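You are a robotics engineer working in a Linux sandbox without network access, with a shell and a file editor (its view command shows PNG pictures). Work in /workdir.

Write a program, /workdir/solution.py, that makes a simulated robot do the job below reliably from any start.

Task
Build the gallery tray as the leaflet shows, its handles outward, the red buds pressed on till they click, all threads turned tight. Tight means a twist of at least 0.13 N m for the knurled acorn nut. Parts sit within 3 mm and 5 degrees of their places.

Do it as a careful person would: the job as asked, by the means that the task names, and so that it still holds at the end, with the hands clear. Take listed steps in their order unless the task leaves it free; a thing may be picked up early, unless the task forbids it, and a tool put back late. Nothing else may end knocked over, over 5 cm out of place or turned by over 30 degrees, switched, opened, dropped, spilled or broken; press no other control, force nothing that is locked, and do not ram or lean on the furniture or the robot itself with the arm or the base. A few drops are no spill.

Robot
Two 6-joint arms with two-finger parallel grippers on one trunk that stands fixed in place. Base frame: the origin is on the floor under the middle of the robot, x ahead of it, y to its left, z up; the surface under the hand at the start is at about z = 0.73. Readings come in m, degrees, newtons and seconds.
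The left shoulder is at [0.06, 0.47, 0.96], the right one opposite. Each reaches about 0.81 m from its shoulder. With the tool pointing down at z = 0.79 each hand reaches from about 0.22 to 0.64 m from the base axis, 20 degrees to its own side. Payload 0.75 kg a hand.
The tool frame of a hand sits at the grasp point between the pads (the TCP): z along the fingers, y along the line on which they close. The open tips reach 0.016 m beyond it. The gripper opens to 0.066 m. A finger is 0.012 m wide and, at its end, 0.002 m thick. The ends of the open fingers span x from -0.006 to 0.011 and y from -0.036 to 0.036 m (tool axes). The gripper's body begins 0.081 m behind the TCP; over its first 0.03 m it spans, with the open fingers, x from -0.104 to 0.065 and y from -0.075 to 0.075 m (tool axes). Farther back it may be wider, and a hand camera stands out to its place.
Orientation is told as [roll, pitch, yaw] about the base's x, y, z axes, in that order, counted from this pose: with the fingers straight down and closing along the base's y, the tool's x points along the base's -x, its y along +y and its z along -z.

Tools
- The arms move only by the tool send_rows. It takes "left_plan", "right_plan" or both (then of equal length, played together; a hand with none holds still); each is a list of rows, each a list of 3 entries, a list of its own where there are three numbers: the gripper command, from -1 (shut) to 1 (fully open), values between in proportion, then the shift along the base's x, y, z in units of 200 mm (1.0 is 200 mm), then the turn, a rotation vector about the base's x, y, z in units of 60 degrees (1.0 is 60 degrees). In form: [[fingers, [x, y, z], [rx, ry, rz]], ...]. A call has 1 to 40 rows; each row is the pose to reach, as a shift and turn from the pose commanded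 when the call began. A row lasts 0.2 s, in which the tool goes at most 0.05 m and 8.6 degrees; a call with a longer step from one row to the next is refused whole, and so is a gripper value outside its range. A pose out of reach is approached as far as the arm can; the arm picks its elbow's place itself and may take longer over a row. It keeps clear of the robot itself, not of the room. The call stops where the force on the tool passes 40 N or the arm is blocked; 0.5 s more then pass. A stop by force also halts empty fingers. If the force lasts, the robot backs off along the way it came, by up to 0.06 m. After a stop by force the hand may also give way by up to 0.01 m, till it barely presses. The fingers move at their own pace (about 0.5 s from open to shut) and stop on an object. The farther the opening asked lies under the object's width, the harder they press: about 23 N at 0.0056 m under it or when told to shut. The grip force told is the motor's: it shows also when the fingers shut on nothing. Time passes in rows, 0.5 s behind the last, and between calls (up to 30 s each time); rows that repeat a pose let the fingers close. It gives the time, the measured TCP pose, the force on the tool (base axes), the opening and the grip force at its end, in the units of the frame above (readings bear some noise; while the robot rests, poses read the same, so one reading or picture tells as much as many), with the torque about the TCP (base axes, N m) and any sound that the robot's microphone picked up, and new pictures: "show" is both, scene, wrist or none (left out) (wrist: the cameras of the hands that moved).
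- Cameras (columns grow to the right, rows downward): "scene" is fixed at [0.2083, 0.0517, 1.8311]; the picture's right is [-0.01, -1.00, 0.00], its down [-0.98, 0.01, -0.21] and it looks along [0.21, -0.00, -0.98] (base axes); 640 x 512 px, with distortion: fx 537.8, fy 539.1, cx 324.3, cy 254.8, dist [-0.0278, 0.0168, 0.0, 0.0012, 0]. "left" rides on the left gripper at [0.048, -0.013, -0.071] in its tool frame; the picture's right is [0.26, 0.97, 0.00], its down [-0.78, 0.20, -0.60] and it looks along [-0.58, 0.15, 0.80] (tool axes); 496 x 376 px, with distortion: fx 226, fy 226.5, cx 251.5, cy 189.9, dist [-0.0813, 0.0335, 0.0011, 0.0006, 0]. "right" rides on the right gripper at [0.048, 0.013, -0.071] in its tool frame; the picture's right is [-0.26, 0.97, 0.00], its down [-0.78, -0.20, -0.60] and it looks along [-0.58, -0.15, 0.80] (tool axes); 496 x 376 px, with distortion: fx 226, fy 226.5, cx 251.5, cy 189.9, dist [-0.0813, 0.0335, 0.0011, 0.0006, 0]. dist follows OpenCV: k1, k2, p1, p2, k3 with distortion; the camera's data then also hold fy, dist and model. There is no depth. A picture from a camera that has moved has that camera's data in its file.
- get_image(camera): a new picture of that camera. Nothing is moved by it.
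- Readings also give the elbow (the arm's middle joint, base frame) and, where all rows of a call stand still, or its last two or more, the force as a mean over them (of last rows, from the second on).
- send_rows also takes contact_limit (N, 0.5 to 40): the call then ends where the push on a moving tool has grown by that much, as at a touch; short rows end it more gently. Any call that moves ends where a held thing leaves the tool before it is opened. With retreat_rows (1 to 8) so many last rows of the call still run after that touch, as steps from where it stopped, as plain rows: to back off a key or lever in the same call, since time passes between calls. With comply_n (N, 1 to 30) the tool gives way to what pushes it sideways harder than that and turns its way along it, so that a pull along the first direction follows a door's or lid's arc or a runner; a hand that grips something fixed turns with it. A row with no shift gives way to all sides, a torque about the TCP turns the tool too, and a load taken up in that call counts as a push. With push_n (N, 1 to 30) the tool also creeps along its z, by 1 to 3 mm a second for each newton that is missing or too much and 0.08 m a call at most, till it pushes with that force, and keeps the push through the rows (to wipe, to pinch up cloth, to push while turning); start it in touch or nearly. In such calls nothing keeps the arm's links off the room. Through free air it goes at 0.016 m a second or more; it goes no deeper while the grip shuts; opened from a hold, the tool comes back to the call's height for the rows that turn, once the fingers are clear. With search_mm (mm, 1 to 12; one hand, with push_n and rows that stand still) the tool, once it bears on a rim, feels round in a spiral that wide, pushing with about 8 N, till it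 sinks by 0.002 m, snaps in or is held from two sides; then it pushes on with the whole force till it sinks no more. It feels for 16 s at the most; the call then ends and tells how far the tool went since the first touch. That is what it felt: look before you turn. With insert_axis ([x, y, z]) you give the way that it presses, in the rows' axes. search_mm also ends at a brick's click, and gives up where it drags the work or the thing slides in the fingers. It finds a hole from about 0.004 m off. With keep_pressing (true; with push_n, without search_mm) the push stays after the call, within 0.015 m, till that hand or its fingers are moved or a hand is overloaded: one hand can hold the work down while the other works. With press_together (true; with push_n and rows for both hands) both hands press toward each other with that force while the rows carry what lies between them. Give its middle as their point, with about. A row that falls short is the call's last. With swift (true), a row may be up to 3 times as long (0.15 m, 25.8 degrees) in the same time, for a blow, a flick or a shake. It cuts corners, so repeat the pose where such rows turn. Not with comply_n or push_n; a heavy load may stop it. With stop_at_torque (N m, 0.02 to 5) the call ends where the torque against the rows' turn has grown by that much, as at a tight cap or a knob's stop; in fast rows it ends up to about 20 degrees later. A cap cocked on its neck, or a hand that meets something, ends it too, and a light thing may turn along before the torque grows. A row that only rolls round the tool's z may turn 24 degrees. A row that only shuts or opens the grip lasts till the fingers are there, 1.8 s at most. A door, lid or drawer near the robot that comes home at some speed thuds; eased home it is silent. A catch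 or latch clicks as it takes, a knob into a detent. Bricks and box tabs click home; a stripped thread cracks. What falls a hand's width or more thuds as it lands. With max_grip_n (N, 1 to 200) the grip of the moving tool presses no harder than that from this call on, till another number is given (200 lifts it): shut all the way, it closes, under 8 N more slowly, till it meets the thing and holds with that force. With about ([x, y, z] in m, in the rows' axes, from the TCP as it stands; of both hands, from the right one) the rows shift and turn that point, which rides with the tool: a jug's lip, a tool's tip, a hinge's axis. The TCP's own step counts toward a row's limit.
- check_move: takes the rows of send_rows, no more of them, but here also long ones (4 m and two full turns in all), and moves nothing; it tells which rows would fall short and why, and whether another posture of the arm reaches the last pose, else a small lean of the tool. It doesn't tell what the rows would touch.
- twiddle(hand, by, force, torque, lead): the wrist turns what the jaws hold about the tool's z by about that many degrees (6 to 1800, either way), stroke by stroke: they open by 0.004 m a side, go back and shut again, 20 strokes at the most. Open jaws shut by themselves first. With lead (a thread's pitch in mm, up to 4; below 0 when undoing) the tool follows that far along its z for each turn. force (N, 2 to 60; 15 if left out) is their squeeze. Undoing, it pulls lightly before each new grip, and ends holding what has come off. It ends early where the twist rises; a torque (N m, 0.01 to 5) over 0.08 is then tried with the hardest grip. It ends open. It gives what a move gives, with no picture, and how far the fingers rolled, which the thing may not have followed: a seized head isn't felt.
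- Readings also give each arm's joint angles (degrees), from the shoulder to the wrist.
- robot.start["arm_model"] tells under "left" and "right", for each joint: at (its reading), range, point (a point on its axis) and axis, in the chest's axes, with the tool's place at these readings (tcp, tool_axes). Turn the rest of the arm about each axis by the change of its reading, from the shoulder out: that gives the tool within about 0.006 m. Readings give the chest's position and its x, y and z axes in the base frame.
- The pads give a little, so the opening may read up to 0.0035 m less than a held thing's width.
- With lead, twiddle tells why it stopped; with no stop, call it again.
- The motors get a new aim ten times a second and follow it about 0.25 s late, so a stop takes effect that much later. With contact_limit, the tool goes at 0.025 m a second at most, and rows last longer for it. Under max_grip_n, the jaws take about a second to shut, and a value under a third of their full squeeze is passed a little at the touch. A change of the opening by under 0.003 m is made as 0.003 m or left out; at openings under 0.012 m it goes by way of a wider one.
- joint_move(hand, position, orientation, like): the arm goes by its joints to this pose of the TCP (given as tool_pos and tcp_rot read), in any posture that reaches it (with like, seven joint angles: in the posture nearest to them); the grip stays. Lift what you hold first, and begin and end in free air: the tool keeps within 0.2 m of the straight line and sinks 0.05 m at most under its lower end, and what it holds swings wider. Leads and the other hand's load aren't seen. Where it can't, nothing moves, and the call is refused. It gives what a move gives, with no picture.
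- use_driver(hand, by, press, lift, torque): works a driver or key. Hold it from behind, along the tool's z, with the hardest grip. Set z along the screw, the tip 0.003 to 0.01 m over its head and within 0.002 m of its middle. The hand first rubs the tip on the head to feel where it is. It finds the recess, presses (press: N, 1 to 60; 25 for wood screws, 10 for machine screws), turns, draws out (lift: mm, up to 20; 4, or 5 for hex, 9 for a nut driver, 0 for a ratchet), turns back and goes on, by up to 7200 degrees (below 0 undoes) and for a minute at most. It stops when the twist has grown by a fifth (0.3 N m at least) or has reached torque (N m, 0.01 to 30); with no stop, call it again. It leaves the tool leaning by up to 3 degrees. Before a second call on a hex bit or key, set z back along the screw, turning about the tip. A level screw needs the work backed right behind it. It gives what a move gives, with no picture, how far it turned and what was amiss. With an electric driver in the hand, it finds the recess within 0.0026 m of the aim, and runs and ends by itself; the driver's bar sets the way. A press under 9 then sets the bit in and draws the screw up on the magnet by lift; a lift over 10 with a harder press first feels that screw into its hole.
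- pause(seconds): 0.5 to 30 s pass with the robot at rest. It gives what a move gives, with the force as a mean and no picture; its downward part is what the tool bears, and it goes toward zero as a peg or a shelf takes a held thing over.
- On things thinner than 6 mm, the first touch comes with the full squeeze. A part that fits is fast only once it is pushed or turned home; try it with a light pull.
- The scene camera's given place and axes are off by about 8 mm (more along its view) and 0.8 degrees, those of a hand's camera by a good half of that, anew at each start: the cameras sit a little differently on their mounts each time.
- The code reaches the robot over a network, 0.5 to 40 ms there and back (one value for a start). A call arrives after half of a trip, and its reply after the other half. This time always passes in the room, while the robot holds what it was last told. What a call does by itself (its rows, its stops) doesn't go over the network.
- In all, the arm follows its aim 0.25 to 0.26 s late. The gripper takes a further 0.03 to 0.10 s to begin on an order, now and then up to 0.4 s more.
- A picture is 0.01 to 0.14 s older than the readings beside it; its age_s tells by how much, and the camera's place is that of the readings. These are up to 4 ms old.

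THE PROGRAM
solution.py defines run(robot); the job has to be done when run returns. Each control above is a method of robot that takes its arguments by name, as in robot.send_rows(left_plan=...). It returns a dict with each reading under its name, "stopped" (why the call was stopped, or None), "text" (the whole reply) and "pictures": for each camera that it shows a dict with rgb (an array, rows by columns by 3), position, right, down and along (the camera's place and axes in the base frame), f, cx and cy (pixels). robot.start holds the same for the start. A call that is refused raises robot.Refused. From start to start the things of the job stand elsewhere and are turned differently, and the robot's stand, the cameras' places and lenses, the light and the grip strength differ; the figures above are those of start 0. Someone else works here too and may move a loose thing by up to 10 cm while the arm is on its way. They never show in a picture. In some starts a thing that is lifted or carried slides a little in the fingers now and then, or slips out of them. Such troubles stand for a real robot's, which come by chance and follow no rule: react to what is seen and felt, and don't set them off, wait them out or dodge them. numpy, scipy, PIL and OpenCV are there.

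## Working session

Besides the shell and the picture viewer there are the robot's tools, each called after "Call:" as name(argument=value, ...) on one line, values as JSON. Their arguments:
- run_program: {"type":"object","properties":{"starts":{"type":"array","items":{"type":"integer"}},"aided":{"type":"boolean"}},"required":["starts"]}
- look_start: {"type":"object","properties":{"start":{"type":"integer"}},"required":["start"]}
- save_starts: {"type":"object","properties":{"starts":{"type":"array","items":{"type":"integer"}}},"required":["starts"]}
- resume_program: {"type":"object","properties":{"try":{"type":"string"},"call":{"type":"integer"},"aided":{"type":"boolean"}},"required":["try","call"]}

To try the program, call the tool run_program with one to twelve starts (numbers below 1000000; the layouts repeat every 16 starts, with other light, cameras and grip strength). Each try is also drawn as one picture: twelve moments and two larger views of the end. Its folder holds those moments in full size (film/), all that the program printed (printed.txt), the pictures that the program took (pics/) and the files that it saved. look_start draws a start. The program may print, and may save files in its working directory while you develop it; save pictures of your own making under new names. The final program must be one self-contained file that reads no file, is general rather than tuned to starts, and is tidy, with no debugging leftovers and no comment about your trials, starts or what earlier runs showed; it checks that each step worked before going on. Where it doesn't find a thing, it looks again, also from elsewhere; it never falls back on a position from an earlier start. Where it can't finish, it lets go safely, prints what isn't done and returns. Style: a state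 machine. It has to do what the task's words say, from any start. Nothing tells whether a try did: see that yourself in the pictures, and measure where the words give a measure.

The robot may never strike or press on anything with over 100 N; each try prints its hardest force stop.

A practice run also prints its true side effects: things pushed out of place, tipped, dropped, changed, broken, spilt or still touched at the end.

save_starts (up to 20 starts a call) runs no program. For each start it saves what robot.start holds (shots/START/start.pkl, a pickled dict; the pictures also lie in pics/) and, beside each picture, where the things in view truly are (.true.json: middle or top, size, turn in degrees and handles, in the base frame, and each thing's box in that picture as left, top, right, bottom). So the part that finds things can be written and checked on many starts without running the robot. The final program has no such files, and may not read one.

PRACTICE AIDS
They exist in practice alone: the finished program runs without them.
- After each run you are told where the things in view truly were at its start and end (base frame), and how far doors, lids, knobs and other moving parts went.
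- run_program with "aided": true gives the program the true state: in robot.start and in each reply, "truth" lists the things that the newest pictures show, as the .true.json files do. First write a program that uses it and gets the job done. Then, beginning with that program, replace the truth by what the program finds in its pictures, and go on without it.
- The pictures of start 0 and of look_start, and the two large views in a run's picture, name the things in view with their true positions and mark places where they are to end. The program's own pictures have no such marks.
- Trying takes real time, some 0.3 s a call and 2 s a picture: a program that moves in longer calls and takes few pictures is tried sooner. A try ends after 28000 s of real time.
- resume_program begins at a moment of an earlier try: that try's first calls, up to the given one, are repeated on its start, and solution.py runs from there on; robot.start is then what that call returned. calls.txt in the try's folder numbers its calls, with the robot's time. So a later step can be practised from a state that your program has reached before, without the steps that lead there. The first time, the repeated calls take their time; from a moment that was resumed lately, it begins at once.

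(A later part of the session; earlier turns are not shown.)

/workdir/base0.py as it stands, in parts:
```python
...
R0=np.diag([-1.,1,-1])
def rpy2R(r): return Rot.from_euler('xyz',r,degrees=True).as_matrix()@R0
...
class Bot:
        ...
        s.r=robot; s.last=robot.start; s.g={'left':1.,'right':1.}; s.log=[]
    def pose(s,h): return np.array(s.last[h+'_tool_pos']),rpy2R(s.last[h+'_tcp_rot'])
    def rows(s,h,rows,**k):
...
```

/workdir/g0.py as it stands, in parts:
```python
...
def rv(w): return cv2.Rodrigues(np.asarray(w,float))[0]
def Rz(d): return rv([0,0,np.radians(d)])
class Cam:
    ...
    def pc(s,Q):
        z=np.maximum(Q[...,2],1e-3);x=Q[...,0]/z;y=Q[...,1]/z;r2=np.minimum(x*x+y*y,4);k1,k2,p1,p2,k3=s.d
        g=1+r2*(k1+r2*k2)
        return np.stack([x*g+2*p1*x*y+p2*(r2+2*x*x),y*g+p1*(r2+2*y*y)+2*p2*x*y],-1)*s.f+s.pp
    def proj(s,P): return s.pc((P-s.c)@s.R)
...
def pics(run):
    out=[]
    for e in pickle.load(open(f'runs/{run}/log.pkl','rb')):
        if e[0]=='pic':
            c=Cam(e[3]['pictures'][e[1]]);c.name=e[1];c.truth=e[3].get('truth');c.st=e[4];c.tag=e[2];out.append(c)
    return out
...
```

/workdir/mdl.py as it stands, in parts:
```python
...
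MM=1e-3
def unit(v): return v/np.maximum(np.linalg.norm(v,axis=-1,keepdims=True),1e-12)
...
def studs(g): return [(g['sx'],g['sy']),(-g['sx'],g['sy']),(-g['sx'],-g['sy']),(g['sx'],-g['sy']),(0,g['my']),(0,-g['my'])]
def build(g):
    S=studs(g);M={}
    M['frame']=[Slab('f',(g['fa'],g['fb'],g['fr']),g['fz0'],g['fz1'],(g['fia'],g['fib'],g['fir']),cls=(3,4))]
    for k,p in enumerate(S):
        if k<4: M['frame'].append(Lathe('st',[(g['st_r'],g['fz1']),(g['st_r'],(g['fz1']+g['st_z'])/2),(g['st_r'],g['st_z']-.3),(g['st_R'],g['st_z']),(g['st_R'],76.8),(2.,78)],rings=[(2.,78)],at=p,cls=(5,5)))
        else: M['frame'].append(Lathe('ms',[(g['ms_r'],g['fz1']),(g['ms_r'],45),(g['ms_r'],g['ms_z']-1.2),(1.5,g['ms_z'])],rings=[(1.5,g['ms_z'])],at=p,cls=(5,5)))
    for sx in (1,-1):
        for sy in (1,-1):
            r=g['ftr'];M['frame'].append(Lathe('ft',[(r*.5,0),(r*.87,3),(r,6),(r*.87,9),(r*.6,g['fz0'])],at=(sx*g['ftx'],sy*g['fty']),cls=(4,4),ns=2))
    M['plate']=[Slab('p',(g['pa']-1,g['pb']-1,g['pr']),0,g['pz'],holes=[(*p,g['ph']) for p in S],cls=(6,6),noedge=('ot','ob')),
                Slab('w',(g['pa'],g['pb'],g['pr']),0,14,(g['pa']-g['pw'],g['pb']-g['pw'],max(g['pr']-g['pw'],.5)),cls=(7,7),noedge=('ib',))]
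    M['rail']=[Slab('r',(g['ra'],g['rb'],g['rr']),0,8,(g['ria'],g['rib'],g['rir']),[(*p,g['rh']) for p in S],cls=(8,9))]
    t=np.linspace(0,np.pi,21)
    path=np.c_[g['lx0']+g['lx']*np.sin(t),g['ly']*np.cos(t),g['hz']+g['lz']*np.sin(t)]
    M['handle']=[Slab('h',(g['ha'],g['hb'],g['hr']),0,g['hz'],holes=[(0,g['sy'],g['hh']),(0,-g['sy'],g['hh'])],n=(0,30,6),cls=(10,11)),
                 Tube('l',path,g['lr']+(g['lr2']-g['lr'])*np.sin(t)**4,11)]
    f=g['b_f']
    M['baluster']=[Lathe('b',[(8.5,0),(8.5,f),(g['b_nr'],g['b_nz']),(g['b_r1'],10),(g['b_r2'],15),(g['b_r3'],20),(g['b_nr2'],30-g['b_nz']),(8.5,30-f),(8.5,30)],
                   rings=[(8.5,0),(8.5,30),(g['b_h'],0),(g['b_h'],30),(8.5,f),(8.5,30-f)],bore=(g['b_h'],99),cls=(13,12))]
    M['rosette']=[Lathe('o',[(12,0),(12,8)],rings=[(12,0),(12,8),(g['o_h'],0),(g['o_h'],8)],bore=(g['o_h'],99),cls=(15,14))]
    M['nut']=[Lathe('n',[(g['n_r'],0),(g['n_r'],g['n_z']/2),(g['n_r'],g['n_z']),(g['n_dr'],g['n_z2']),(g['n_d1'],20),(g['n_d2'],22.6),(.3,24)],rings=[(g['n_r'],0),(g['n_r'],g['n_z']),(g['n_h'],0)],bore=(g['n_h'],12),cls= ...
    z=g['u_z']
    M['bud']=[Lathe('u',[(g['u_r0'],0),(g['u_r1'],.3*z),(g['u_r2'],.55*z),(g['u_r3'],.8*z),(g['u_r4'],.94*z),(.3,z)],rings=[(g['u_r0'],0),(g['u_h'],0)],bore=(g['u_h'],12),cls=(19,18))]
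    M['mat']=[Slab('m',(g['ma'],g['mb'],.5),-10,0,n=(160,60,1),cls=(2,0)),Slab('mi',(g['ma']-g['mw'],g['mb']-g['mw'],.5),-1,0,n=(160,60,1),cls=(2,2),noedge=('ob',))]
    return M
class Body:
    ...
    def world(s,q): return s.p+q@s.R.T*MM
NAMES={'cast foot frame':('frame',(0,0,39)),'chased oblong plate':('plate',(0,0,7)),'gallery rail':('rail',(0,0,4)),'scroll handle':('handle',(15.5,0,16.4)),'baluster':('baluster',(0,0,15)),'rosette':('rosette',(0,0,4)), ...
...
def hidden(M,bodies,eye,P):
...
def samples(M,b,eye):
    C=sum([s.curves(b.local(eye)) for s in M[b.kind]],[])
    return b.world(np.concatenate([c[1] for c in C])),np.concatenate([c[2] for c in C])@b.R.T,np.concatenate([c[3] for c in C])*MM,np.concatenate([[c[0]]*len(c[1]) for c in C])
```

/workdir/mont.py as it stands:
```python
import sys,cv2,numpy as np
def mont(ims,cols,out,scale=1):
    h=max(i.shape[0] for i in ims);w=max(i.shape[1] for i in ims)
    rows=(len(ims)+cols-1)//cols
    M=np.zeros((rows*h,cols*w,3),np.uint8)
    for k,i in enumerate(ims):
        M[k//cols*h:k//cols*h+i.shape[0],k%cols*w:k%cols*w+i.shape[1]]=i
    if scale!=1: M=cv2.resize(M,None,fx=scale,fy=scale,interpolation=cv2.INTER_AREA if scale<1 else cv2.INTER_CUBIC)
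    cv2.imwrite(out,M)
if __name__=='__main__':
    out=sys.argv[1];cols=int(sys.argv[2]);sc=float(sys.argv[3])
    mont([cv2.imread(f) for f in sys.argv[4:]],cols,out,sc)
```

```bash
cd /workdir; cat >> mdl.py <<'E'
FO=np.array([(8.6,16),(15.8,-27.7),(18.7,-36.8),(20.9,-40.2),(25.4,-44.7),(27.4,-48),(27.9,-52),(26.5,-55.5),(24.1,-58),(20,-59.7),(20,-85),(-20,-85),(-20,-59),(-24.5,-56),(-25,-52),(-.7,15.6)])
FI=np.array([(2.5,-2.5),(7.1,-23.4),(11.4,-44),(19.6,-53),(19.5,-55.4),(17.6,-56.2),(-16.9,-55.8)])
_m=np.zeros((1200,800),'u1');cv2.fillPoly(_m,[np.round((FO+[40,95])*10).astype('i4')],1);cv2.fillPoly(_m,[np.round((FI+[40,95])*10).astype('i4')],0)
FSD=(cv2.distanceTransform(1-_m,2,5)-cv2.distanceTransform(_m,2,5))/10
class Finger:
    """finger at +y*sg, origin at half the opening"""
    def __init__(s,sg,grow=0.):
        s.sg=sg;s.grow=grow;s.tag='F';s.cls=(1,1);s.lo=np.array([-27,-1 if sg>0 else -36,-85.]);s.hi=np.array([30,36 if sg>0 else 1,17.]);s.steps=70;s.z0=-99;s.z1=99
    def sdf(s,p):
        y=p[...,1]*s.sg;z=p[...,2];inner=y-.1*(16-z)
        d=FSD[((z+95)*10).astype(int).clip(0,1199),((p[...,0]+40)*10).astype(int).clip(0,799)]
        g=s.grow*np.clip((16-z)/50,0.1,1)
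        return np.maximum(np.maximum(d-g*np.clip(inner/8+(z<-35),0.15,1),-inner-g*.5*(z<-35)),y-np.minimum(1.6+.41*(16-z),31)-g*2)
    side=sdf
    def curves(s,eye):
        out=[]
        def seg(a,b,n,back=False):
            f=((np.arange(n)+.5)/n)[:,None];q=np.array(a)*(1-f)+np.array(b)*f
            y=1.6+.41*(16-q[:,1]) if back else .1*(16-q[:,1])
            P=np.c_[q[:,0],y*s.sg,q[:,1]];out.append(('F',P,np.tile(unit(P[-1]-P[0]),(n,1)),np.full(n,np.linalg.norm(P[1]-P[0]))))
        seg(FO[-1],FO[-1]+(FO[-2]-FO[-1])*.8,40);seg(FO[0],FO[-1],6);seg(FO[0],FO[0]+(FO[1]-FO[0])*.8,30,True)
        return out
_build=build
def build(g):
    M=_build(g);M['f+']=[Finger(1)];M['f-']=[Finger(-1)];M['F+']=[Finger(1,1.5)];M['F-']=[Finger(-1,1.5)];return M
def nominal(h):
    s=1 if h=='left' else -1
    r=unit(np.array([.2558*s,.9667,0]));a=np.array([-.5768,.1526*s,.8025]);a=unit(a-r*(a@r))
    return np.c_[r,np.cross(a,r),a],np.array([.048,-.0127*s,-.0711])
def fingers(c,big=False):
    Rt=c.R@c.he[0].T;pt=c.c-Rt@c.he[1];w=c.st[c.name+'_opening']/2
    return [Body(('F' if big else 'f')+k,pt+Rt[:,1]*w*s,Rt) for k,s in(('+',1),('-',-1))]
E
cat > efit.py <<'E'
from mdl import *
def prep(c):
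    if hasattr(c,'gx'): return
    im=cv2.GaussianBlur(np.sqrt(c.rgb.astype('f4')/255+.01),(0,0),.7)
    im=np.dstack([im.mean(2),1.5*(im[...,0]-im[...,1]),1.2*(im[...,1]-im[...,2])])
    c.gx=cv2.Scharr(im,-1,1,0)/32;c.gy=cv2.Scharr(im,-1,0,1)/32
def drop(c):
    for k in('gx','gy'):
        if hasattr(c,k): delattr(c,k)
def edge_at(c,uv,n):
    u=uv[...,0].astype('f4');v=uv[...,1].astype('f4')
    g=cv2.remap(c.gx,u,v,cv2.INTER_LINEAR)*n[...,:1]+cv2.remap(c.gy,u,v,cv2.INTER_LINEAR)*n[...,1:]
    return np.sqrt((g*g).sum(-1))
def visible(M,c,b,occ,gap=3.):
    P,T,D,tag=samples(M,b,c.c);Q=(P-c.c)@c.R;uv=c.pc(Q);t=(c.proj(P+T*1e-4)-uv)/1e-4;s=np.linalg.norm(t,axis=1)+1e-9
    H,W=c.rgb.shape[:2]
    ok=(Q[:,2]>.02)&(Q[:,2]<.6)&(np.hypot(Q[:,0],Q[:,1])<1.6*Q[:,2])&(uv[:,0]>2)&(uv[:,0]<W-3)&(uv[:,1]>2)&(uv[:,1]<H-3)&(D>0)
    cum=np.floor(np.cumsum(np.minimum(s*D/gap,1)*ok));ok&=np.diff(np.r_[0,cum])>0
    k=np.flatnonzero(ok);k=k[~hidden(M,occ,c.c,P[k])]
    n=np.c_[t[k,1],-t[k,0]]/s[k,None]
    return k,P[k],n,tag[k]
def match(c,P,n,L):
    uv=c.proj(P);o=np.arange(-L-1,L+1.01,.5)
    e=edge_at(c,uv[:,None]+o[None,:,None]*n[:,None],n[:,None])
    pk=(e[:,1:-1]>=e[:,:-2])&(e[:,1:-1]>e[:,2:])&(e[:,1:-1]>.008)
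    sc=pk*np.minimum(e[:,1:-1],.05)**.7*np.exp(-.5*(o[1:-1]/(L*.6))**2)
    j=sc.argmax(1)+1;i=np.arange(len(P));a,b,d=e[i,j-1],e[i,j],e[i,j+1]
    off=o[j]+.25*(a-d)/np.minimum(a-2*b+d,-1e-9)
    ok=sc.max(1)>0
    return np.where(ok,off,0),ok*np.minimum(b/.03,1)
def grad(c,P,n):
    uv=c.proj(P);return np.stack([((c.proj(P+e*1e-5)-uv)*n).sum(1)/1e-5 for e in np.eye(3)],1)
def gather(M,c,bodies,occ,gap=3.):
    V=[visible(M,c,b,occ,gap) for b in bodies]
    return np.concatenate([v[1] for v in V]),np.concatenate([v[2] for v in V]),np.concatenate([np.full(len(v[0]),i) for i,v in enumerate(V)]),V
def fit_cam(M,c,bodies,occ,Ls=(4,3,2,1.5),sp=.008,sr=.1):
    prep(c);c1,R1=c.c.copy(),c.R.copy()
    for it,L in enumerate(Ls):
        if it in(0,2): P,n,_,_=gather(M,c,bodies,occ(c))
        if len(P)<10: return 0,0
        off,w=match(c,P,n,L);g=grad(c,P,n);J=-np.c_[g,np.cross(P-c.c,g)];x=np.zeros(6)
        pr=np.r_[[1/sp]*3,[1/sr]*3];x0=np.r_[c1-c.c,Rot.from_matrix(R1@c.R.T).as_rotvec()]
        for k in range(4):
            r=off-J@x;ww=w/(1+(r/(L*.3))**2)
            x=np.linalg.solve(J.T@(J*ww[:,None])+np.diag(pr**2),J.T@(ww*off)+pr**2*x0)
        c.c=c.c+x[:3];c.R=rv(x[3:])@c.R
    r=off-J@x;inl=(w>0)&(np.abs(r)<.7)
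    c.H=(J[inl].T@J[inl])
    return inl.mean(),inl.sum()
def coarse(M,c,bodies,occ,rng=5.,top=3):
    prep(c);P,n,_,_=gather(M,c,bodies,occ,5.)
    if len(P)<10: return []
    a=np.radians(np.arange(-rng,rng+.01,.5));W=np.stack(np.meshgrid(a,a,a[::2],indexing='ij'),-1);sh=W.shape[:3]
    Rs=Rot.from_rotvec(W.reshape(-1,3)).as_matrix().astype('f4');k=np.linspace(0,len(P)-1,min(len(P),260)).astype(int)
    Q=((P[k]-c.c)@c.R).astype('f4');uv=c.pc(np.einsum('nj,kji->kni',Q,Rs))
    ang=np.round(np.arctan2(n[k,1],n[k,0])/np.pi*8).astype(int)%8
    E=np.stack([cv2.GaussianBlur(cv2.dilate(np.minimum(np.sqrt(((c.gx*np.cos(t)+c.gy*np.sin(t))**2).sum(-1)),.05).astype('f4'),np.ones((2,2))),(0,0),1.) for t in np.arange(8)*np.pi/8])
    H,Wd=E.shape[1:];sc=E[ang[None],uv[...,1].round().astype(int).clip(0,H-1),uv[...,0].round().astype(int).clip(0,Wd-1)].mean(1).reshape(sh)
    from scipy.ndimage import maximum_filter
    i=np.flatnonzero((sc==maximum_filter(sc,3)).ravel());i=i[np.argsort(-sc.ravel()[i])[:top]]
    return [c.R@Rs[j].astype(float) for j in i]
def draw(M,c,bodies,occ,s=2):
    im=cv2.resize(c.rgb[...,::-1],None,fx=s,fy=s,interpolation=cv2.INTER_CUBIC)
    P,n,_,_=gather(M,c,bodies,occ,2.)
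    for u in (c.proj(P)+.5)*s-.5: cv2.circle(im,(int(u[0]*16),int(u[1]*16)),8,(255,255,0),-1,16,4)
    return im
def tool(c): return rpy2R(c.st[c.name+'_tcp_rot']),np.array(c.st[c.name+'_tool_pos'])
def handeye(M,L):
    h=L[0].name;R,p=nominal(h);import copy
    L=[copy.copy(c) for c in L if c.st[h+'_opening']>.015][::3][:8]
    def fb(c): return [Body('f'+k,[0,c.st[h+'_opening']/2*s,0],np.eye(3)) for k,s in(('+',1),('-',-1))]
    for c in L: prep(c);c.R,c.c=R,p;c.S=gather(M,c,fb(c),[],4.)[:2]
    a=np.arange(-12,12.1,1.)*MM;D=np.stack(np.meshgrid(a,a,a),-1).reshape(-1,3)
    sc=0
    for c in L[:4]:
        P,n=c.S;sc=sc+np.minimum(edge_at(c,c.proj(P[None]-D[:,None]),n[None]),.06).sum(1)
    p1=p+D[sc.argmax()];R1=R
    for Lw in(3,3,2,2,1.5,1.5):
        A=np.diag(np.r_[[1/.005]*3,[1/.004]*3]**2)*10;b=A@np.r_[p-p1,Rot.from_matrix(R@R1.T).as_rotvec()];rs=[]
        for c in L:
            c.R,c.c=R1,p1;P,n=gather(M,c,fb(c),[],4.)[:2];off,w=match(c,P,n,Lw);w=w/(1+(off/(.4*Lw))**2);g=grad(c,P,n);J=-np.c_[g,np.cross(P-c.c,g)]
            A+=J.T@(J*w[:,None]);b+=J.T@(w*off);rs+=list(off[w>0])
        x=np.linalg.solve(A,b);p1=p1+x[:3];R1=rv(x[3:])@R1
    print(h,'he',((p1-p)*1000).round(1),np.degrees(Rot.from_matrix(R1@R.T).as_rotvec()).round(2),np.median(np.abs(rs)).round(2))
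    return R1,p1
def truth_bodies(c):
    B=[]
    for t in c.truth:
        k,off=NAMES[t['name']];R=Rz(t['yaw'])
        if t['tilt']>1 and k!='frame': continue
        if t['tilt']>1:
            d=np.radians(t['tilt']);R=rv([0,d,0])@R
        B.append(Body(k,np.array(t['centre'])-R@np.array(off)*MM,R))
    return B
E
cat > t1.py <<'E'
from efit import *
from mont import mont
import sys,time
M=build(G)
for run in ['003_start0','004_start16','004_start17']:
  P=[c for c in pics(run) if c.name!='scene']
  mat=Body('mat',[.475,.048,.74],Rz(-90))
  t=time.time()
  for h in('left','right'):
    L=[c for c in P if c.name==h];he=handeye(M,L);Rn,pn=nominal(h)
    for c in L:
        c.he=he;Rt=c.R@Rn.T;pt=c.c-Rt@pn;c.Rt0,c.pt0=Rt,pt;c.R=Rt@he[0];c.c=pt+Rt@he[1]
        B=truth_bodies(c);occ=lambda c:B+fingers(c,True);best=(-1,)
        c1=c.c.copy();R1=c.R.copy()
        for R in coarse(M,c,B,occ(c)):
            c.R=R;c.c=c1.copy();q=fit_cam(M,c,B,occ)
            if q[0]>best[0]: best=(q[0],q[1],c.R,c.c)
        c.q=best[:2] if best[0]>0 else (0,0)
        if best[0]>0: c.R,c.c=best[2:]
        drop(c)
  print(run,time.time()-t,[int(c.q[0]*100) for c in P])
  pickle.dump(P,open(f'v/{run}.pkl','wb'))
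  if run[2]=='3': mont([draw(M,c,truth_bodies(c)+[mat]+fingers(c),truth_bodies(c)+fingers(c,True)*0) for c in (P[3],P[8],P[6],P[15])],2,'v/a.png',.85)
E
python3 t1.py
```

```text
left he [ 3.4 -1.3  0.7] [-0.17  0.1   0.09] 0.38Traceback (most recent call last):
  File "/workdir/t1.py", line 13, in <module>
    B=truth_bodies(c);occ=lambda c:B+fingers(c,True);best=(-1,)
  File "/workdir/efit.py", line 89, in truth_bodies
    k,off=NAMES[t['name']];R=Rz(t['yaw'])
          ~~~~~^^^^^^^^^^^
KeyError: 'enamel bud'
```

View /workdir/v/a.png

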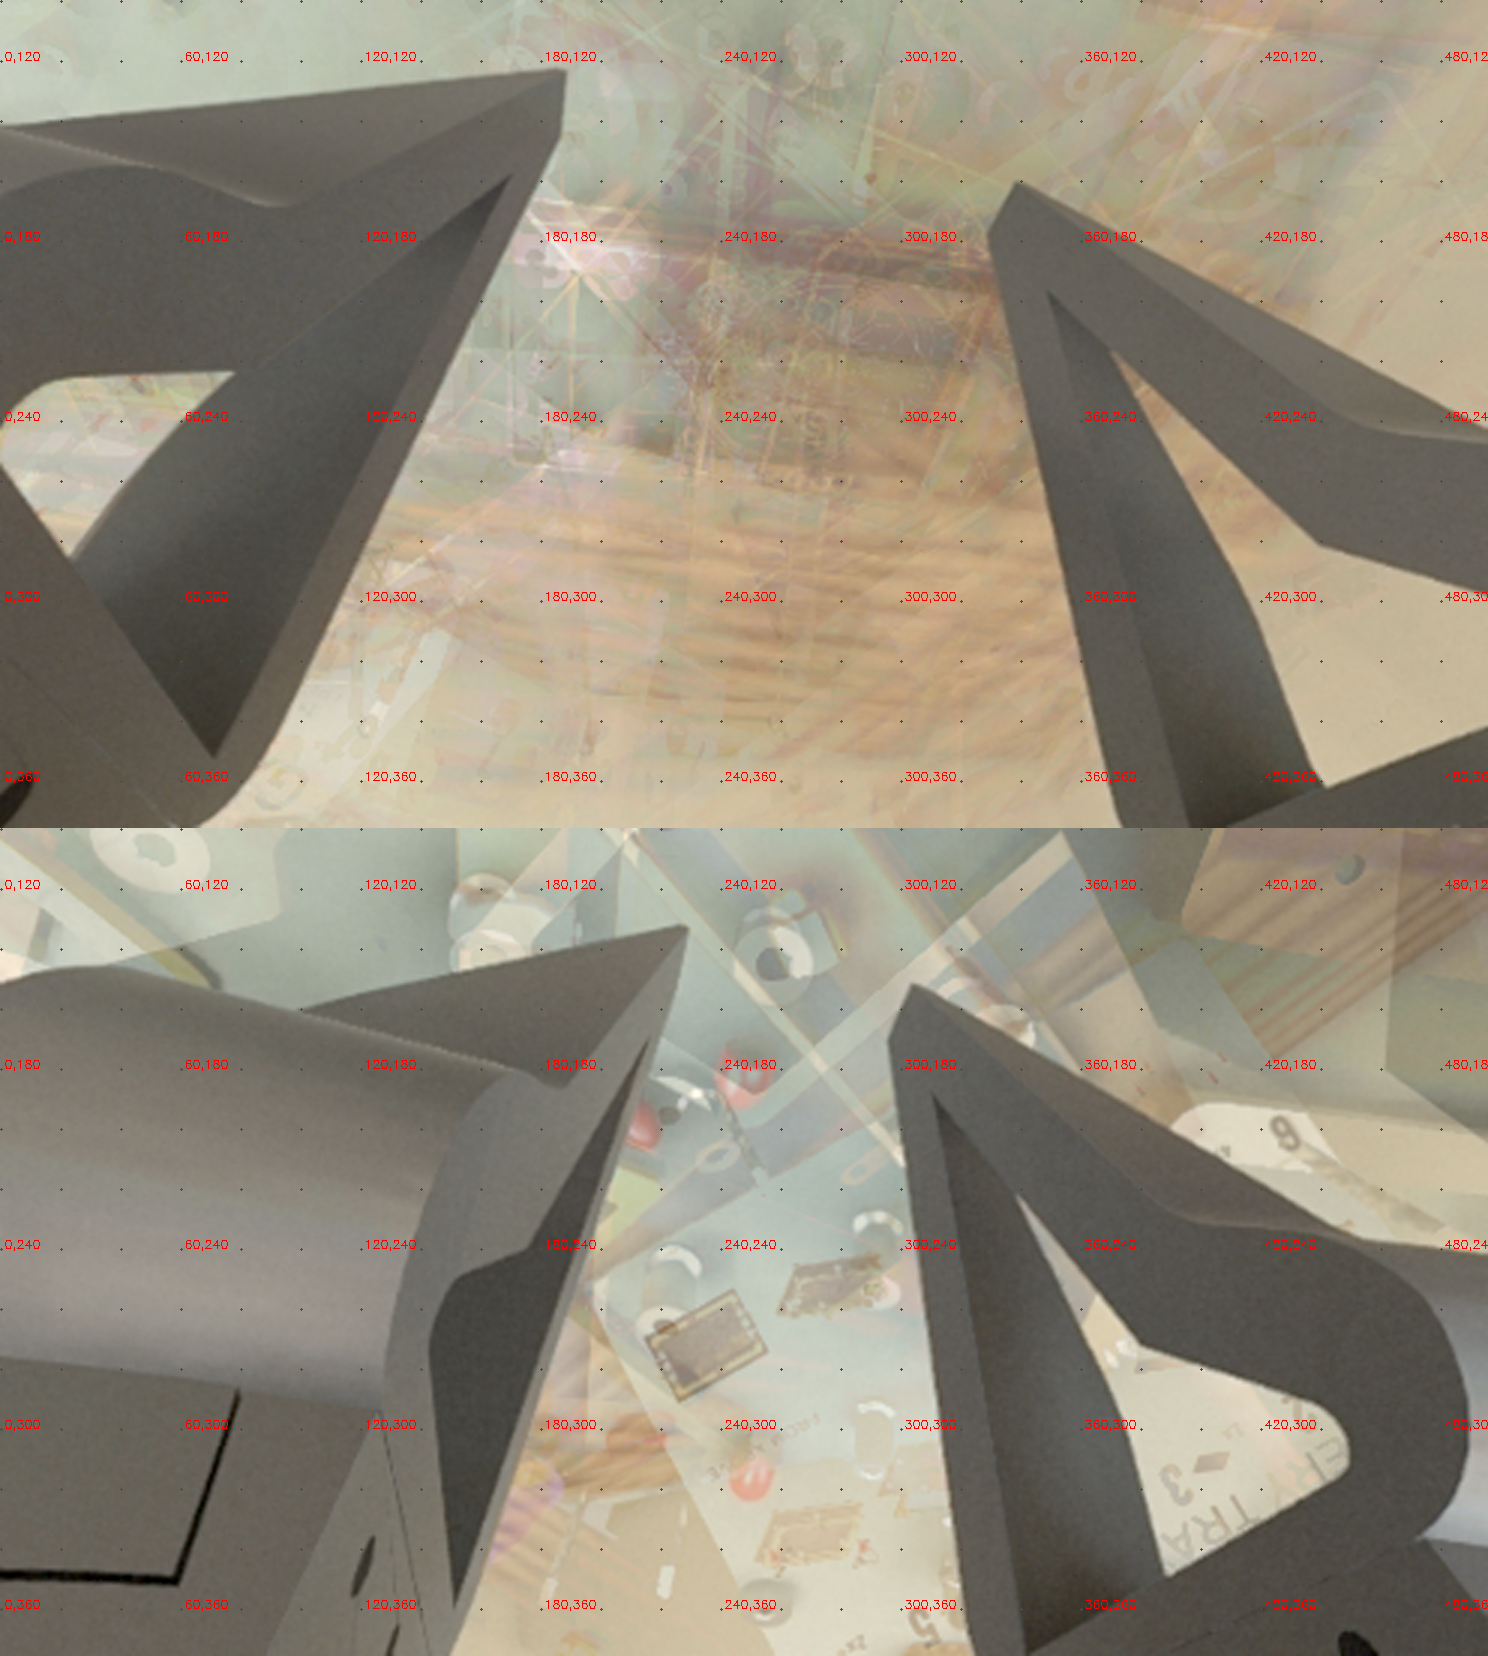

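```bash
cd /workdir; python3 - <<'E'
from g0 import *
for run in ['003_start0','004_start16','004_start17','004_start18','004_start19']:
    P=pics(run);print(run,[len(c.truth) for c in P]);print({(tuple(t['centre']),tuple(t['size']),t['yaw'],t['tilt']) for c in P for t in c.truth if 'bud' in t['name']})
E
sed -i "s/^NAMES={/NAMES={'enamel bud':('bud',(0,0,10.5)),/" mdl.py; rm v/a.png; python3 t1.py
```

```text
003_start0 [16, 16, 16, 16, 16, 16, 16, 16, 16, 16, 16, 16, 16, 16, 16, 16, 16, 16, 16, 16, 16, 16]
{((0.372, -0.001, 0.748), (0.016, 0.016, 0.02), 0.0, 90)}
004_start16 [16, 16, 16, 16, 16, 16, 16, 16, 16, 16, 16, 16, 16, 16, 16, 16, 16, 16, 16, 16, 16, 16, 16, 16, 16, 16, 16, 16, 16, 16, 16, 16, 16, 16, 16, 16, 16, 16, 16, 16, 16, 16, 16, 16, 16, 16, 16, 16, 16, 16, 16, 16, 16, 16, 16, 16, 16]
set()
004_start17 [16, 16, 16, 16, 16, 16, 16, 16, 16, 16, 16, 16, 16, 16, 16, 16, 16, 16, 16, 16, 16, 16, 16, 16, 16, 16, 16, 16, 16, 16, 16, 16, 16, 16, 16, 16, 16, 16, 16, 16, 16, 16, 16, 16, 16, 16, 16, 16, 16, 16, 16, 16, 16, 16, 16, 16, 16, 16, 16, 16, 16]
set()
004_start18 [16, 16, 16, 16, 16, 16, 16, 16, 16, 16, 16, 16, 16, 16, 16, 16, 16, 16, 16, 16, 16, 16, 16, 16, 16, 16, 16, 16, 16, 16, 16, 16, 16, 16, 16, 16, 16, 16, 16, 16, 16, 16, 16, 16, 16, 16, 16, 16, 16, 16, 16, 16, 16, 16, 16, 16, 16]
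set()
004_start19 [16, 16, 16, 16, 16, 16, 16, 16, 16, 16, 16, 16, 16, 16, 16, 16, 16, 16, 16, 16, 16, 16, 16, 16, 16, 16, 16, 16, 16, 16, 16, 16, 16, 16, 16, 16, 16, 16, 16, 16, 16, 16, 16, 16, 16, 16, 16, 16, 16, 16, 16, 16, 16, 16, 16, 16, 16]
set()
left he [ 3.4 -1.3  0.7] [-0.17  0.1   0.09] 0.38
right he [-3.5  2.9 -3.1] [-0.02  0.04 -0.01] 0.29
003_start0 9.241124153137207 [60, 46, 43, 45, 44, 28, 45, 48, 40, 30, 37, 37, 42, 33, 45, 45, 44, 54, 63, 53, 53]
left he [-2.  -4.4 -4.2] [-0.1   0.1   0.07] 0.35
right he [-3.6  0.4 -3.8] [0.02 0.06 0.08] 0.39
004_start16 21.771867990493774 [59, 66, 55, 53, 42, 58, 36, 51, 51, 42, 36, 69, 66, 41, 48, 43, 57, 59, 49, 47, 44, 43, 39, 48, 29, 38, 53, 65, 44, 49, 67, 63, 73, 62, 45, 42, 44, 46, 51, 74, 42, 70, 55, 60, 53, 50, 59, 59, 50, 54, 51, 52, 43, 28, 56, 57]
left he [-4.   5.2  3.5] [-0.13  0.09 -0.05] 0.42
right he [ 3.1  2.6 -5.4] [-0.16  0.08  0.11] 0.41
004_start17 23.44284701347351 [58, 65, 62, 61, 47, 51, 65, 52, 64, 64, 67, 49, 50, 53, 54, 51, 53, 62, 54, 51, 64, 46, 44, 54, 48, 60, 57, 49, 75, 61, 57, 53, 62, 58, 44, 30, 31, 41, 52, 34, 50, 37, 42, 45, 54, 36, 57, 45, 41, 41, 46, 46, 61, 47, 60, 58, 52, 65, 53, 49]
```

View /workdir/v/a.png

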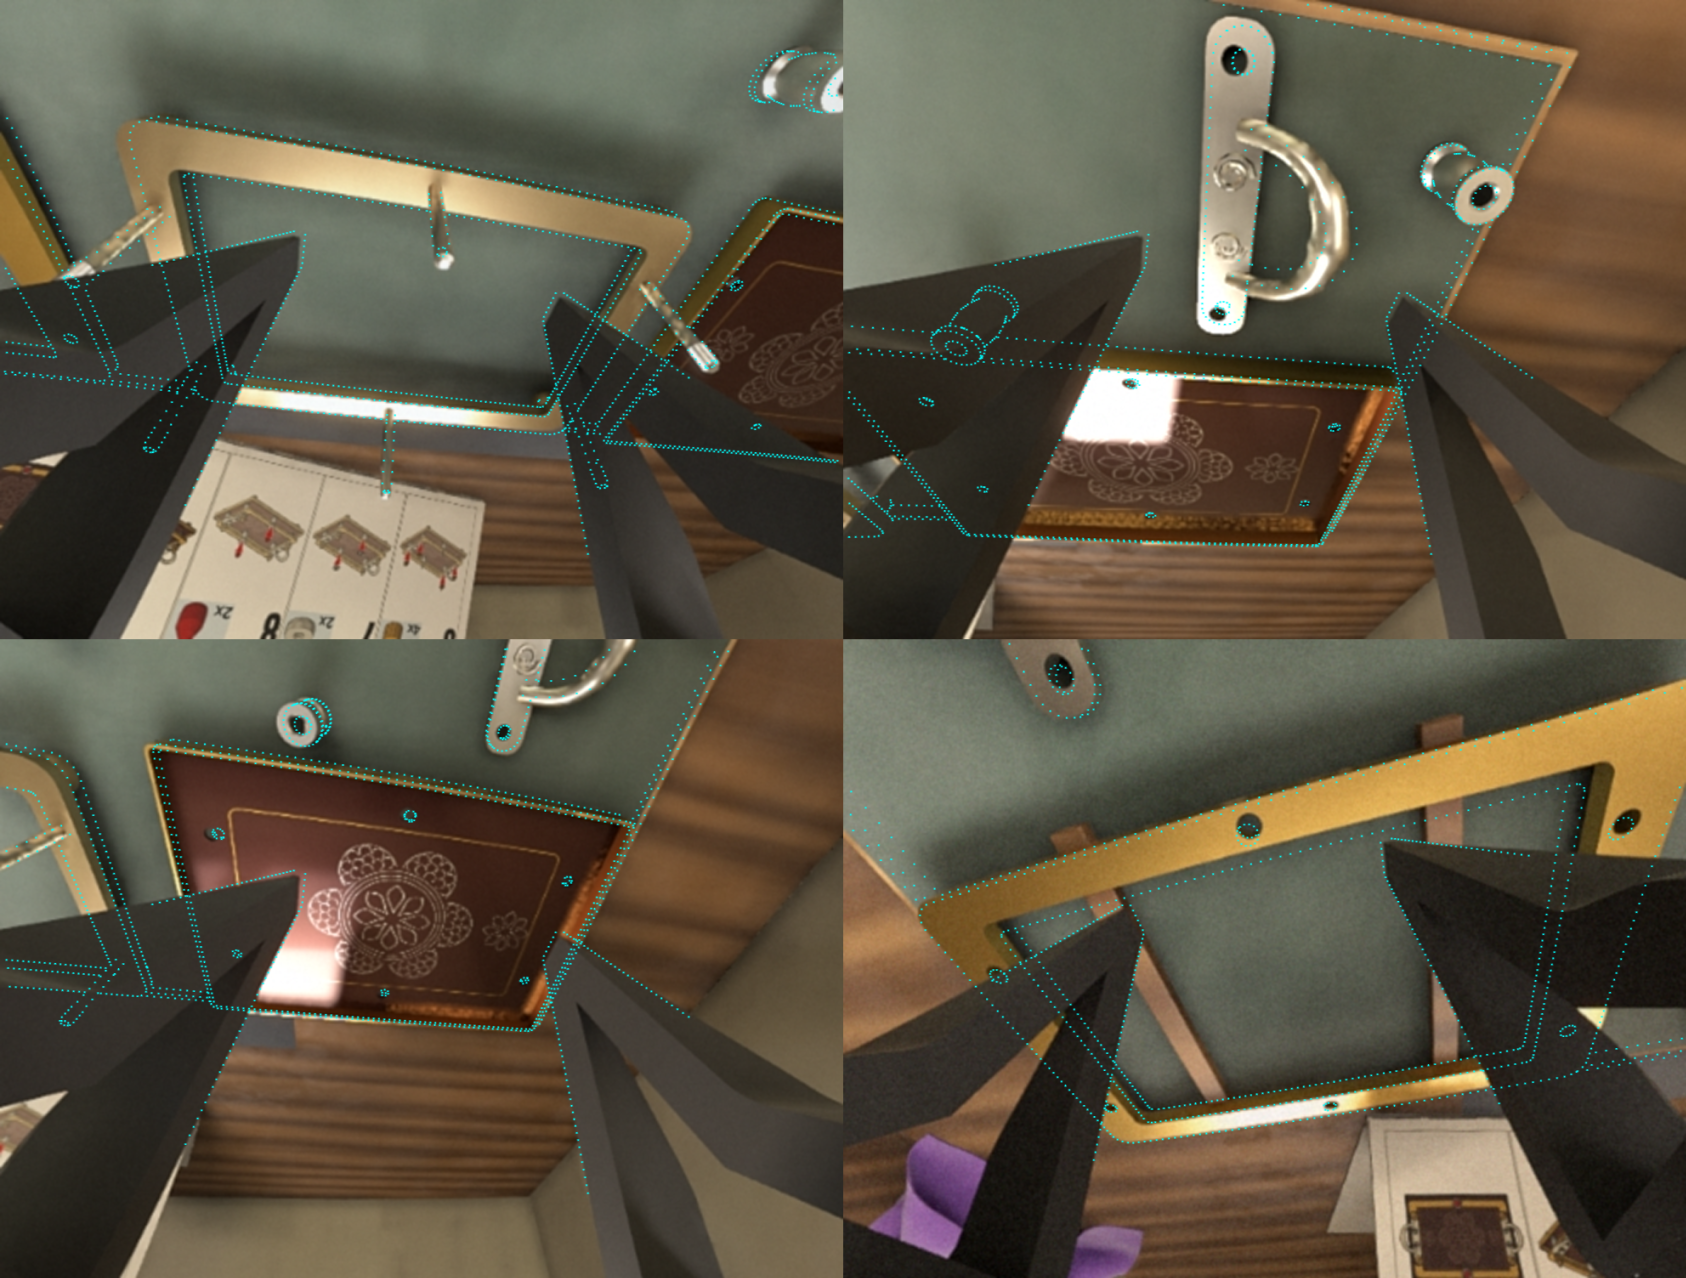

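```bash
cd /workdir; cat > t2.py <<'E'
from efit import *
from mont import mont
import sys,time,json,os
G.update(ria=100,rib=64.5,fia=103,fib=63,ha=10,ma=439,mb=166,lx=37)
ALL=[]
for run in ['003_start0','004_start16','004_start17']:
    P=pickle.load(open(f'v/{run}.pkl','rb'));reg={};mat=Body('mat',[.474,.047,.74],Rz(-90));mat.s=[.01,.01,1e-5,1e-5,1e-5,1e-5]
    for c in P:
        B=[]
        for b in truth_bodies(c):
            k=(b.kind,*np.round(b.p*100/2).astype(int)) 
            b.s=[4e-4,4e-4,1e-4,1e-4,1e-4,.005]
            B.append(reg.setdefault(k,b))
        c.B=B+[mat];ALL.append(c)
def ba(ALL,G,keys,L,sg=3.):
    M=build(G);Mk=[build({**G,k:G[k]+.02}) for k in keys]
    uses={kd:[i for i,m in enumerate(Mk) if np.abs(samples(m,Body(kd,[0,0,0],np.eye(3)),np.array([.3,.1,.2]))[0]-samples(M,Body(kd,[0,0,0],np.eye(3)),np.array([.3,.1,.2]))[0]).max()>0] for kd in M}
    bodies=list({id(b):b for c in ALL for b in c.B}.values());ix={id(b):i for i,b in enumerate(bodies)}
    nk=len(keys);N=nk+6*len(bodies)+6*len(ALL);blocks=[]
    for ci,c in enumerate(ALL):
        prep(c);occ=c.B+fingers(c,True)
        for b in c.B:
            k,P,n,tag=visible(M,c,b,occ)
            if len(k)<3: continue
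            off,w=match(c,P,n,L);g=grad(c,P,n)
            Jg=[((samples(Mk[i],b,c.c)[0][k]-P)*g).sum(1)/.02 for i in uses[b.kind]]
            J=np.c_[np.array(Jg).reshape(-1,len(k)).T,g,np.cross(P-b.p,g),-g,-np.cross(P-c.c,g)]
            cols=np.r_[uses[b.kind],nk+6*ix[id(b)]+np.arange(6),nk+6*len(bodies)+6*ci+np.arange(6)].astype(int)
            blocks.append((cols,J,off,w,tag,ci))
        drop(c)
    pr=np.r_[[1/sg]*nk,np.concatenate([1/np.array(b.s) for b in bodies]),np.tile([1/.01]*3+[1/.1]*3,len(ALL))]**2
    x0=np.r_[[0]*nk,np.concatenate([np.r_[b.p0-b.p,Rot.from_matrix(b.R0@b.R.T).as_rotvec()] for b in bodies]),np.zeros(6*len(ALL))];x=np.zeros(N)
    for it in range(5):
        A=np.diag(pr);r=pr*x0
        for cols,J,off,w,tag,ci in blocks:
            ww=w/(1+((off-J@x[cols])/(.3*L))**2);A[np.ix_(cols,cols)]+=J.T@(J*ww[:,None]);r[cols]+=J.T@(ww*off)
        x=np.linalg.solve(A,r)
    for i,k in enumerate(keys): G[k]+=x[i]
    for i,b in enumerate(bodies): d=x[nk+6*i:][:6];b.p=b.p+d[:3];b.R=rv(d[3:])@b.R
    for i,c in enumerate(ALL): d=x[nk+6*len(bodies)+6*i:][:6];c.c=c.c+d[:3];c.R=rv(d[3:])@c.R
    T={};Q={}
    for cols,J,off,w,tag,ci in blocks:
        r=off-J@x[cols];r[w==0]=9
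        for t in set(tag): T.setdefault(t,[]).extend(r[tag==t])
        Q.setdefault(ci,[]).extend(np.abs(r)<.6)
    for i,c in enumerate(ALL): c.q=(np.mean(Q.get(i,[0])),np.sum(Q.get(i,[0])))
    return T,bodies
if __name__=='__main__':
    keys=[k for k in G if k[:2] not in('n_','u_') and k not in('fa','fb','pa','pb','ra','rb')]
    use=[c for c in ALL if c.q[0]>.42]
    for L in(4,4,3,3,2,2,1.5):
        T,bodies=ba(use,G,keys,L);print(L,np.mean([c.q[0] for c in use]))
    print({k:round(float(G[k]),2) for k in keys})
    print(' '.join(f'{t}:{len(v)}/{np.mean(np.abs(v)<.6):.2f}' for t,v in sorted(T.items())))
    print([(b.p*1000).round(1) for b in bodies if b.kind=='mat'])
    pickle.dump((G,ALL),open('v/ba.pkl','wb'))
E
time python3 t2.py
```

```text
4 0.5213358656802438
4 0.5819684950208961
3 0.6307671086200529
3 0.6446830384825956
2 0.6567389581400271
2 0.664412785632659
1.5 0.6611184695372699
{'sx': 111.65, 'sy': 44.73, 'my': 71.66, 'fr': 12.77, 'fia': 103.38, 'fib': 63.4, 'fir': 6.06, 'fz0': 14.16, 'fz1': 21.71, 'ftx': 108.78, 'fty': 69.02, 'ftr': 9.82, 'st_r': 2.78, 'st_R': 3.11, 'st_z': 66.55, 'ms_r': 2.64, 'ms_z': 75.15, 'pr': 5.31, 'pw': 2.27, 'pz': 2.52, 'ph': 3.65, 'rr': 10.41, 'ria': 103.85, 'rib': 64.32, 'rir': 5.33, 'rh': 3.15, 'ha': 9.7, 'hb': 54.98, 'hr': 7.94, 'hz': 7.41, 'hh': 2.54, 'lx0': 6.04, 'ly': 25.38, 'lx': 27.64, 'lz': 19.95, 'lr': 1.8, 'lr2': 4.53, 'b_f': 0.94, 'b_nr': 2.9, 'b_nz': -0.52, 'b_r1': 8.13, 'b_r2': 7.68, 'b_r3': 7.77, 'b_nr2': 8.51, 'b_h': 3.33, 'o_h': 3.54, 'ma': 438.13, 'mb': 164.01, 'mw': 3.96}
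br0:1897/0.39 br1:2798/0.76 br2:359/0.37 br3:1144/0.41 br4:1898/0.47 br5:2662/0.66 bs:3376/0.52 fib:4114/0.61 fit:7137/0.89 fob:3505/0.56 fot:7662/0.81 fts:399/0.60 hhb:76/0.20 hht:497/0.33 hob:823/0.39 hot:3016/0.80 ls:1561/0.31 miot:7184/0.77 mob:2984/0.67 mot:7394/0.70 msr0:239/0.37 mss:1546/0.55 or0:877/0.35 or1:1693/0.71 or2:134/0.22 or3:540/0.53 os:444/0.49 phb:436/0.62 pht:1038/0.54 rhb:88/0.33 rht:880/0.69 rib:2160/0.62 rit:4496/0.83 rob:2555/0.54 rot:4968/0.76 str0:470/0.44 sts:3436/0.60 wit:5435/0.83 wob:2531/0.66 wot:5472/0.47
[array([473.9,  45. , 740. ]), array([474.5,  45.7, 740. ]), array([474.2,  46. , 740. ])]
real	1m25.572s
user	1m25.218s
sys	0m0.390s
```

```bash
cd /workdir; cat > t3.py <<'E'
from efit import *
from mont import mont
G,ALL=pickle.load(open('v/ba.pkl','rb'));M=build(G)
use=[c for c in ALL if c.q[0]>.6 and c.q[1]>200]
for c in use: prep(c)
def section(kind,mk,a0,a1,z0,z1,res=.25,dmax=.2):
    A,Z=np.meshgrid(np.arange(a0,a1,res),np.arange(z1,z0,-res));S=0;W=0
    for c in use:
        fg=fingers(c,True)
        for b in c.B:
            if b.kind!=kind: continue
            for q,t in mk(A,Z):
                P=b.world(q);m=P[len(P)//2,P.shape[1]//2];u=c.proj(m);d=(m-c.c)@c.R
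                if not(0<d[2]<dmax and 10<u[0]<486 and 10<u[1]<366 and np.hypot(*d[:2])<1.5*d[2]) or hidden(M,fg+[o for o in c.B if o is not b],c.c,m[None])[0]: continue
                uv=c.proj(P);T=unit(c.proj(P+b.R@t*1e-4)-uv);w=1/d[2]**2
                S=S+w*np.minimum(edge_at(c,uv,np.stack([T[...,1],-T[...,0]],-1)),.06);W+=w
    im=S/W;im=((im-im.min())/(im.max()-im.min()))**1.5;im=cv2.applyColorMap(cv2.resize((im*255).astype('u1'),None,fx=4,fy=4,interpolation=cv2.INTER_CUBIC),cv2.COLORMAP_INFERNO)
    k=4/res
    for a in range(int(a0)+1,int(a1)):
        for z in range(int(z0)+1,int(z1)):
            if a%2==0 and z%2==0: cv2.circle(im,(int((a-a0)*k+2),int((z1-z)*k+2)),1,(0,255,0),-1)
        if a%4==0: cv2.putText(im,str(a),(int((a-a0)*k)-8,10),0,.4,(255,255,255))
    for z in range(int(z0)+1,int(z1)):
        if z%4==0: cv2.putText(im,str(z),(0,int((z1-z)*k)+6),0,.4,(255,255,255))
    cv2.putText(im,kind,(30,28),0,.5,(255,255,255));return im
def alongx(xs): return lambda A,Z:[(np.stack([A*0+x,A*s,Z],-1),np.array([1.,0,0])) for x in xs for s in(1,-1)]
def alongy(ys): return lambda A,Z:[(np.stack([A*s,A*0+y,Z],-1),np.array([0,1.,0])) for y in ys for s in(1,-1)]
def rings(at=[(0,0)]): return lambda A,Z:[(np.stack([x+A*np.cos(t),y+A*np.sin(t),Z],-1),np.array([-np.sin(t),np.cos(t),0])) for t in np.arange(12)*np.pi/6 for x,y in at]
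if __name__=='__main__':
  S=studs(G)
  out=[section('plate',alongx([-90,-50,-20,20,50,90]),80,100,-4,20),section('plate',alongy([-60,-20,20,60]),120,140,-4,20),section('frame',alongx([-80,-50,-20,20,50,80]),59,85,6,28),section('frame',alongy([-30,-10,10,30]),99,125,6,28),
  section('rail',alongx([-80,-50,-20,20,50,80]),59,85,-5,14),section('rail',alongy([-30,-10,10,30]),99,127,-5,14),section('handle',alongy([-38,-32,32,38]),2,16,-4,12),section('mat',alongx(range(-400,400,50)),152,172,-14,6),
  section('baluster',rings(),1,14,-3,33,dmax=.15),section('rosette',rings(),1,16,-3,12,dmax=.15),section('plate',rings(S),1,8,-3,8),section('rail',rings(S),1,8,-3,12),section('handle',rings([(0,45),(0,-45)]),1,12,-3,12)]
  mont(out[:8],4,'v/a.png');mont(out[8:],5,'v/b.png')
E
time python3 t3.py; python3 -c "
import cv2,numpy as np
a=cv2.imread('v/a.png');b=cv2.imread('v/b.png');w=max(a.shape[1],b.shape[1])
cv2.imwrite('v/a.png',np.vstack([np.pad(i,((0,0),(0,w-i.shape[1]),(0,0))) for i in(a,b)]))"
```

```text
real	0m5.168s
user	0m4.862s
sys	0m0.441s
```

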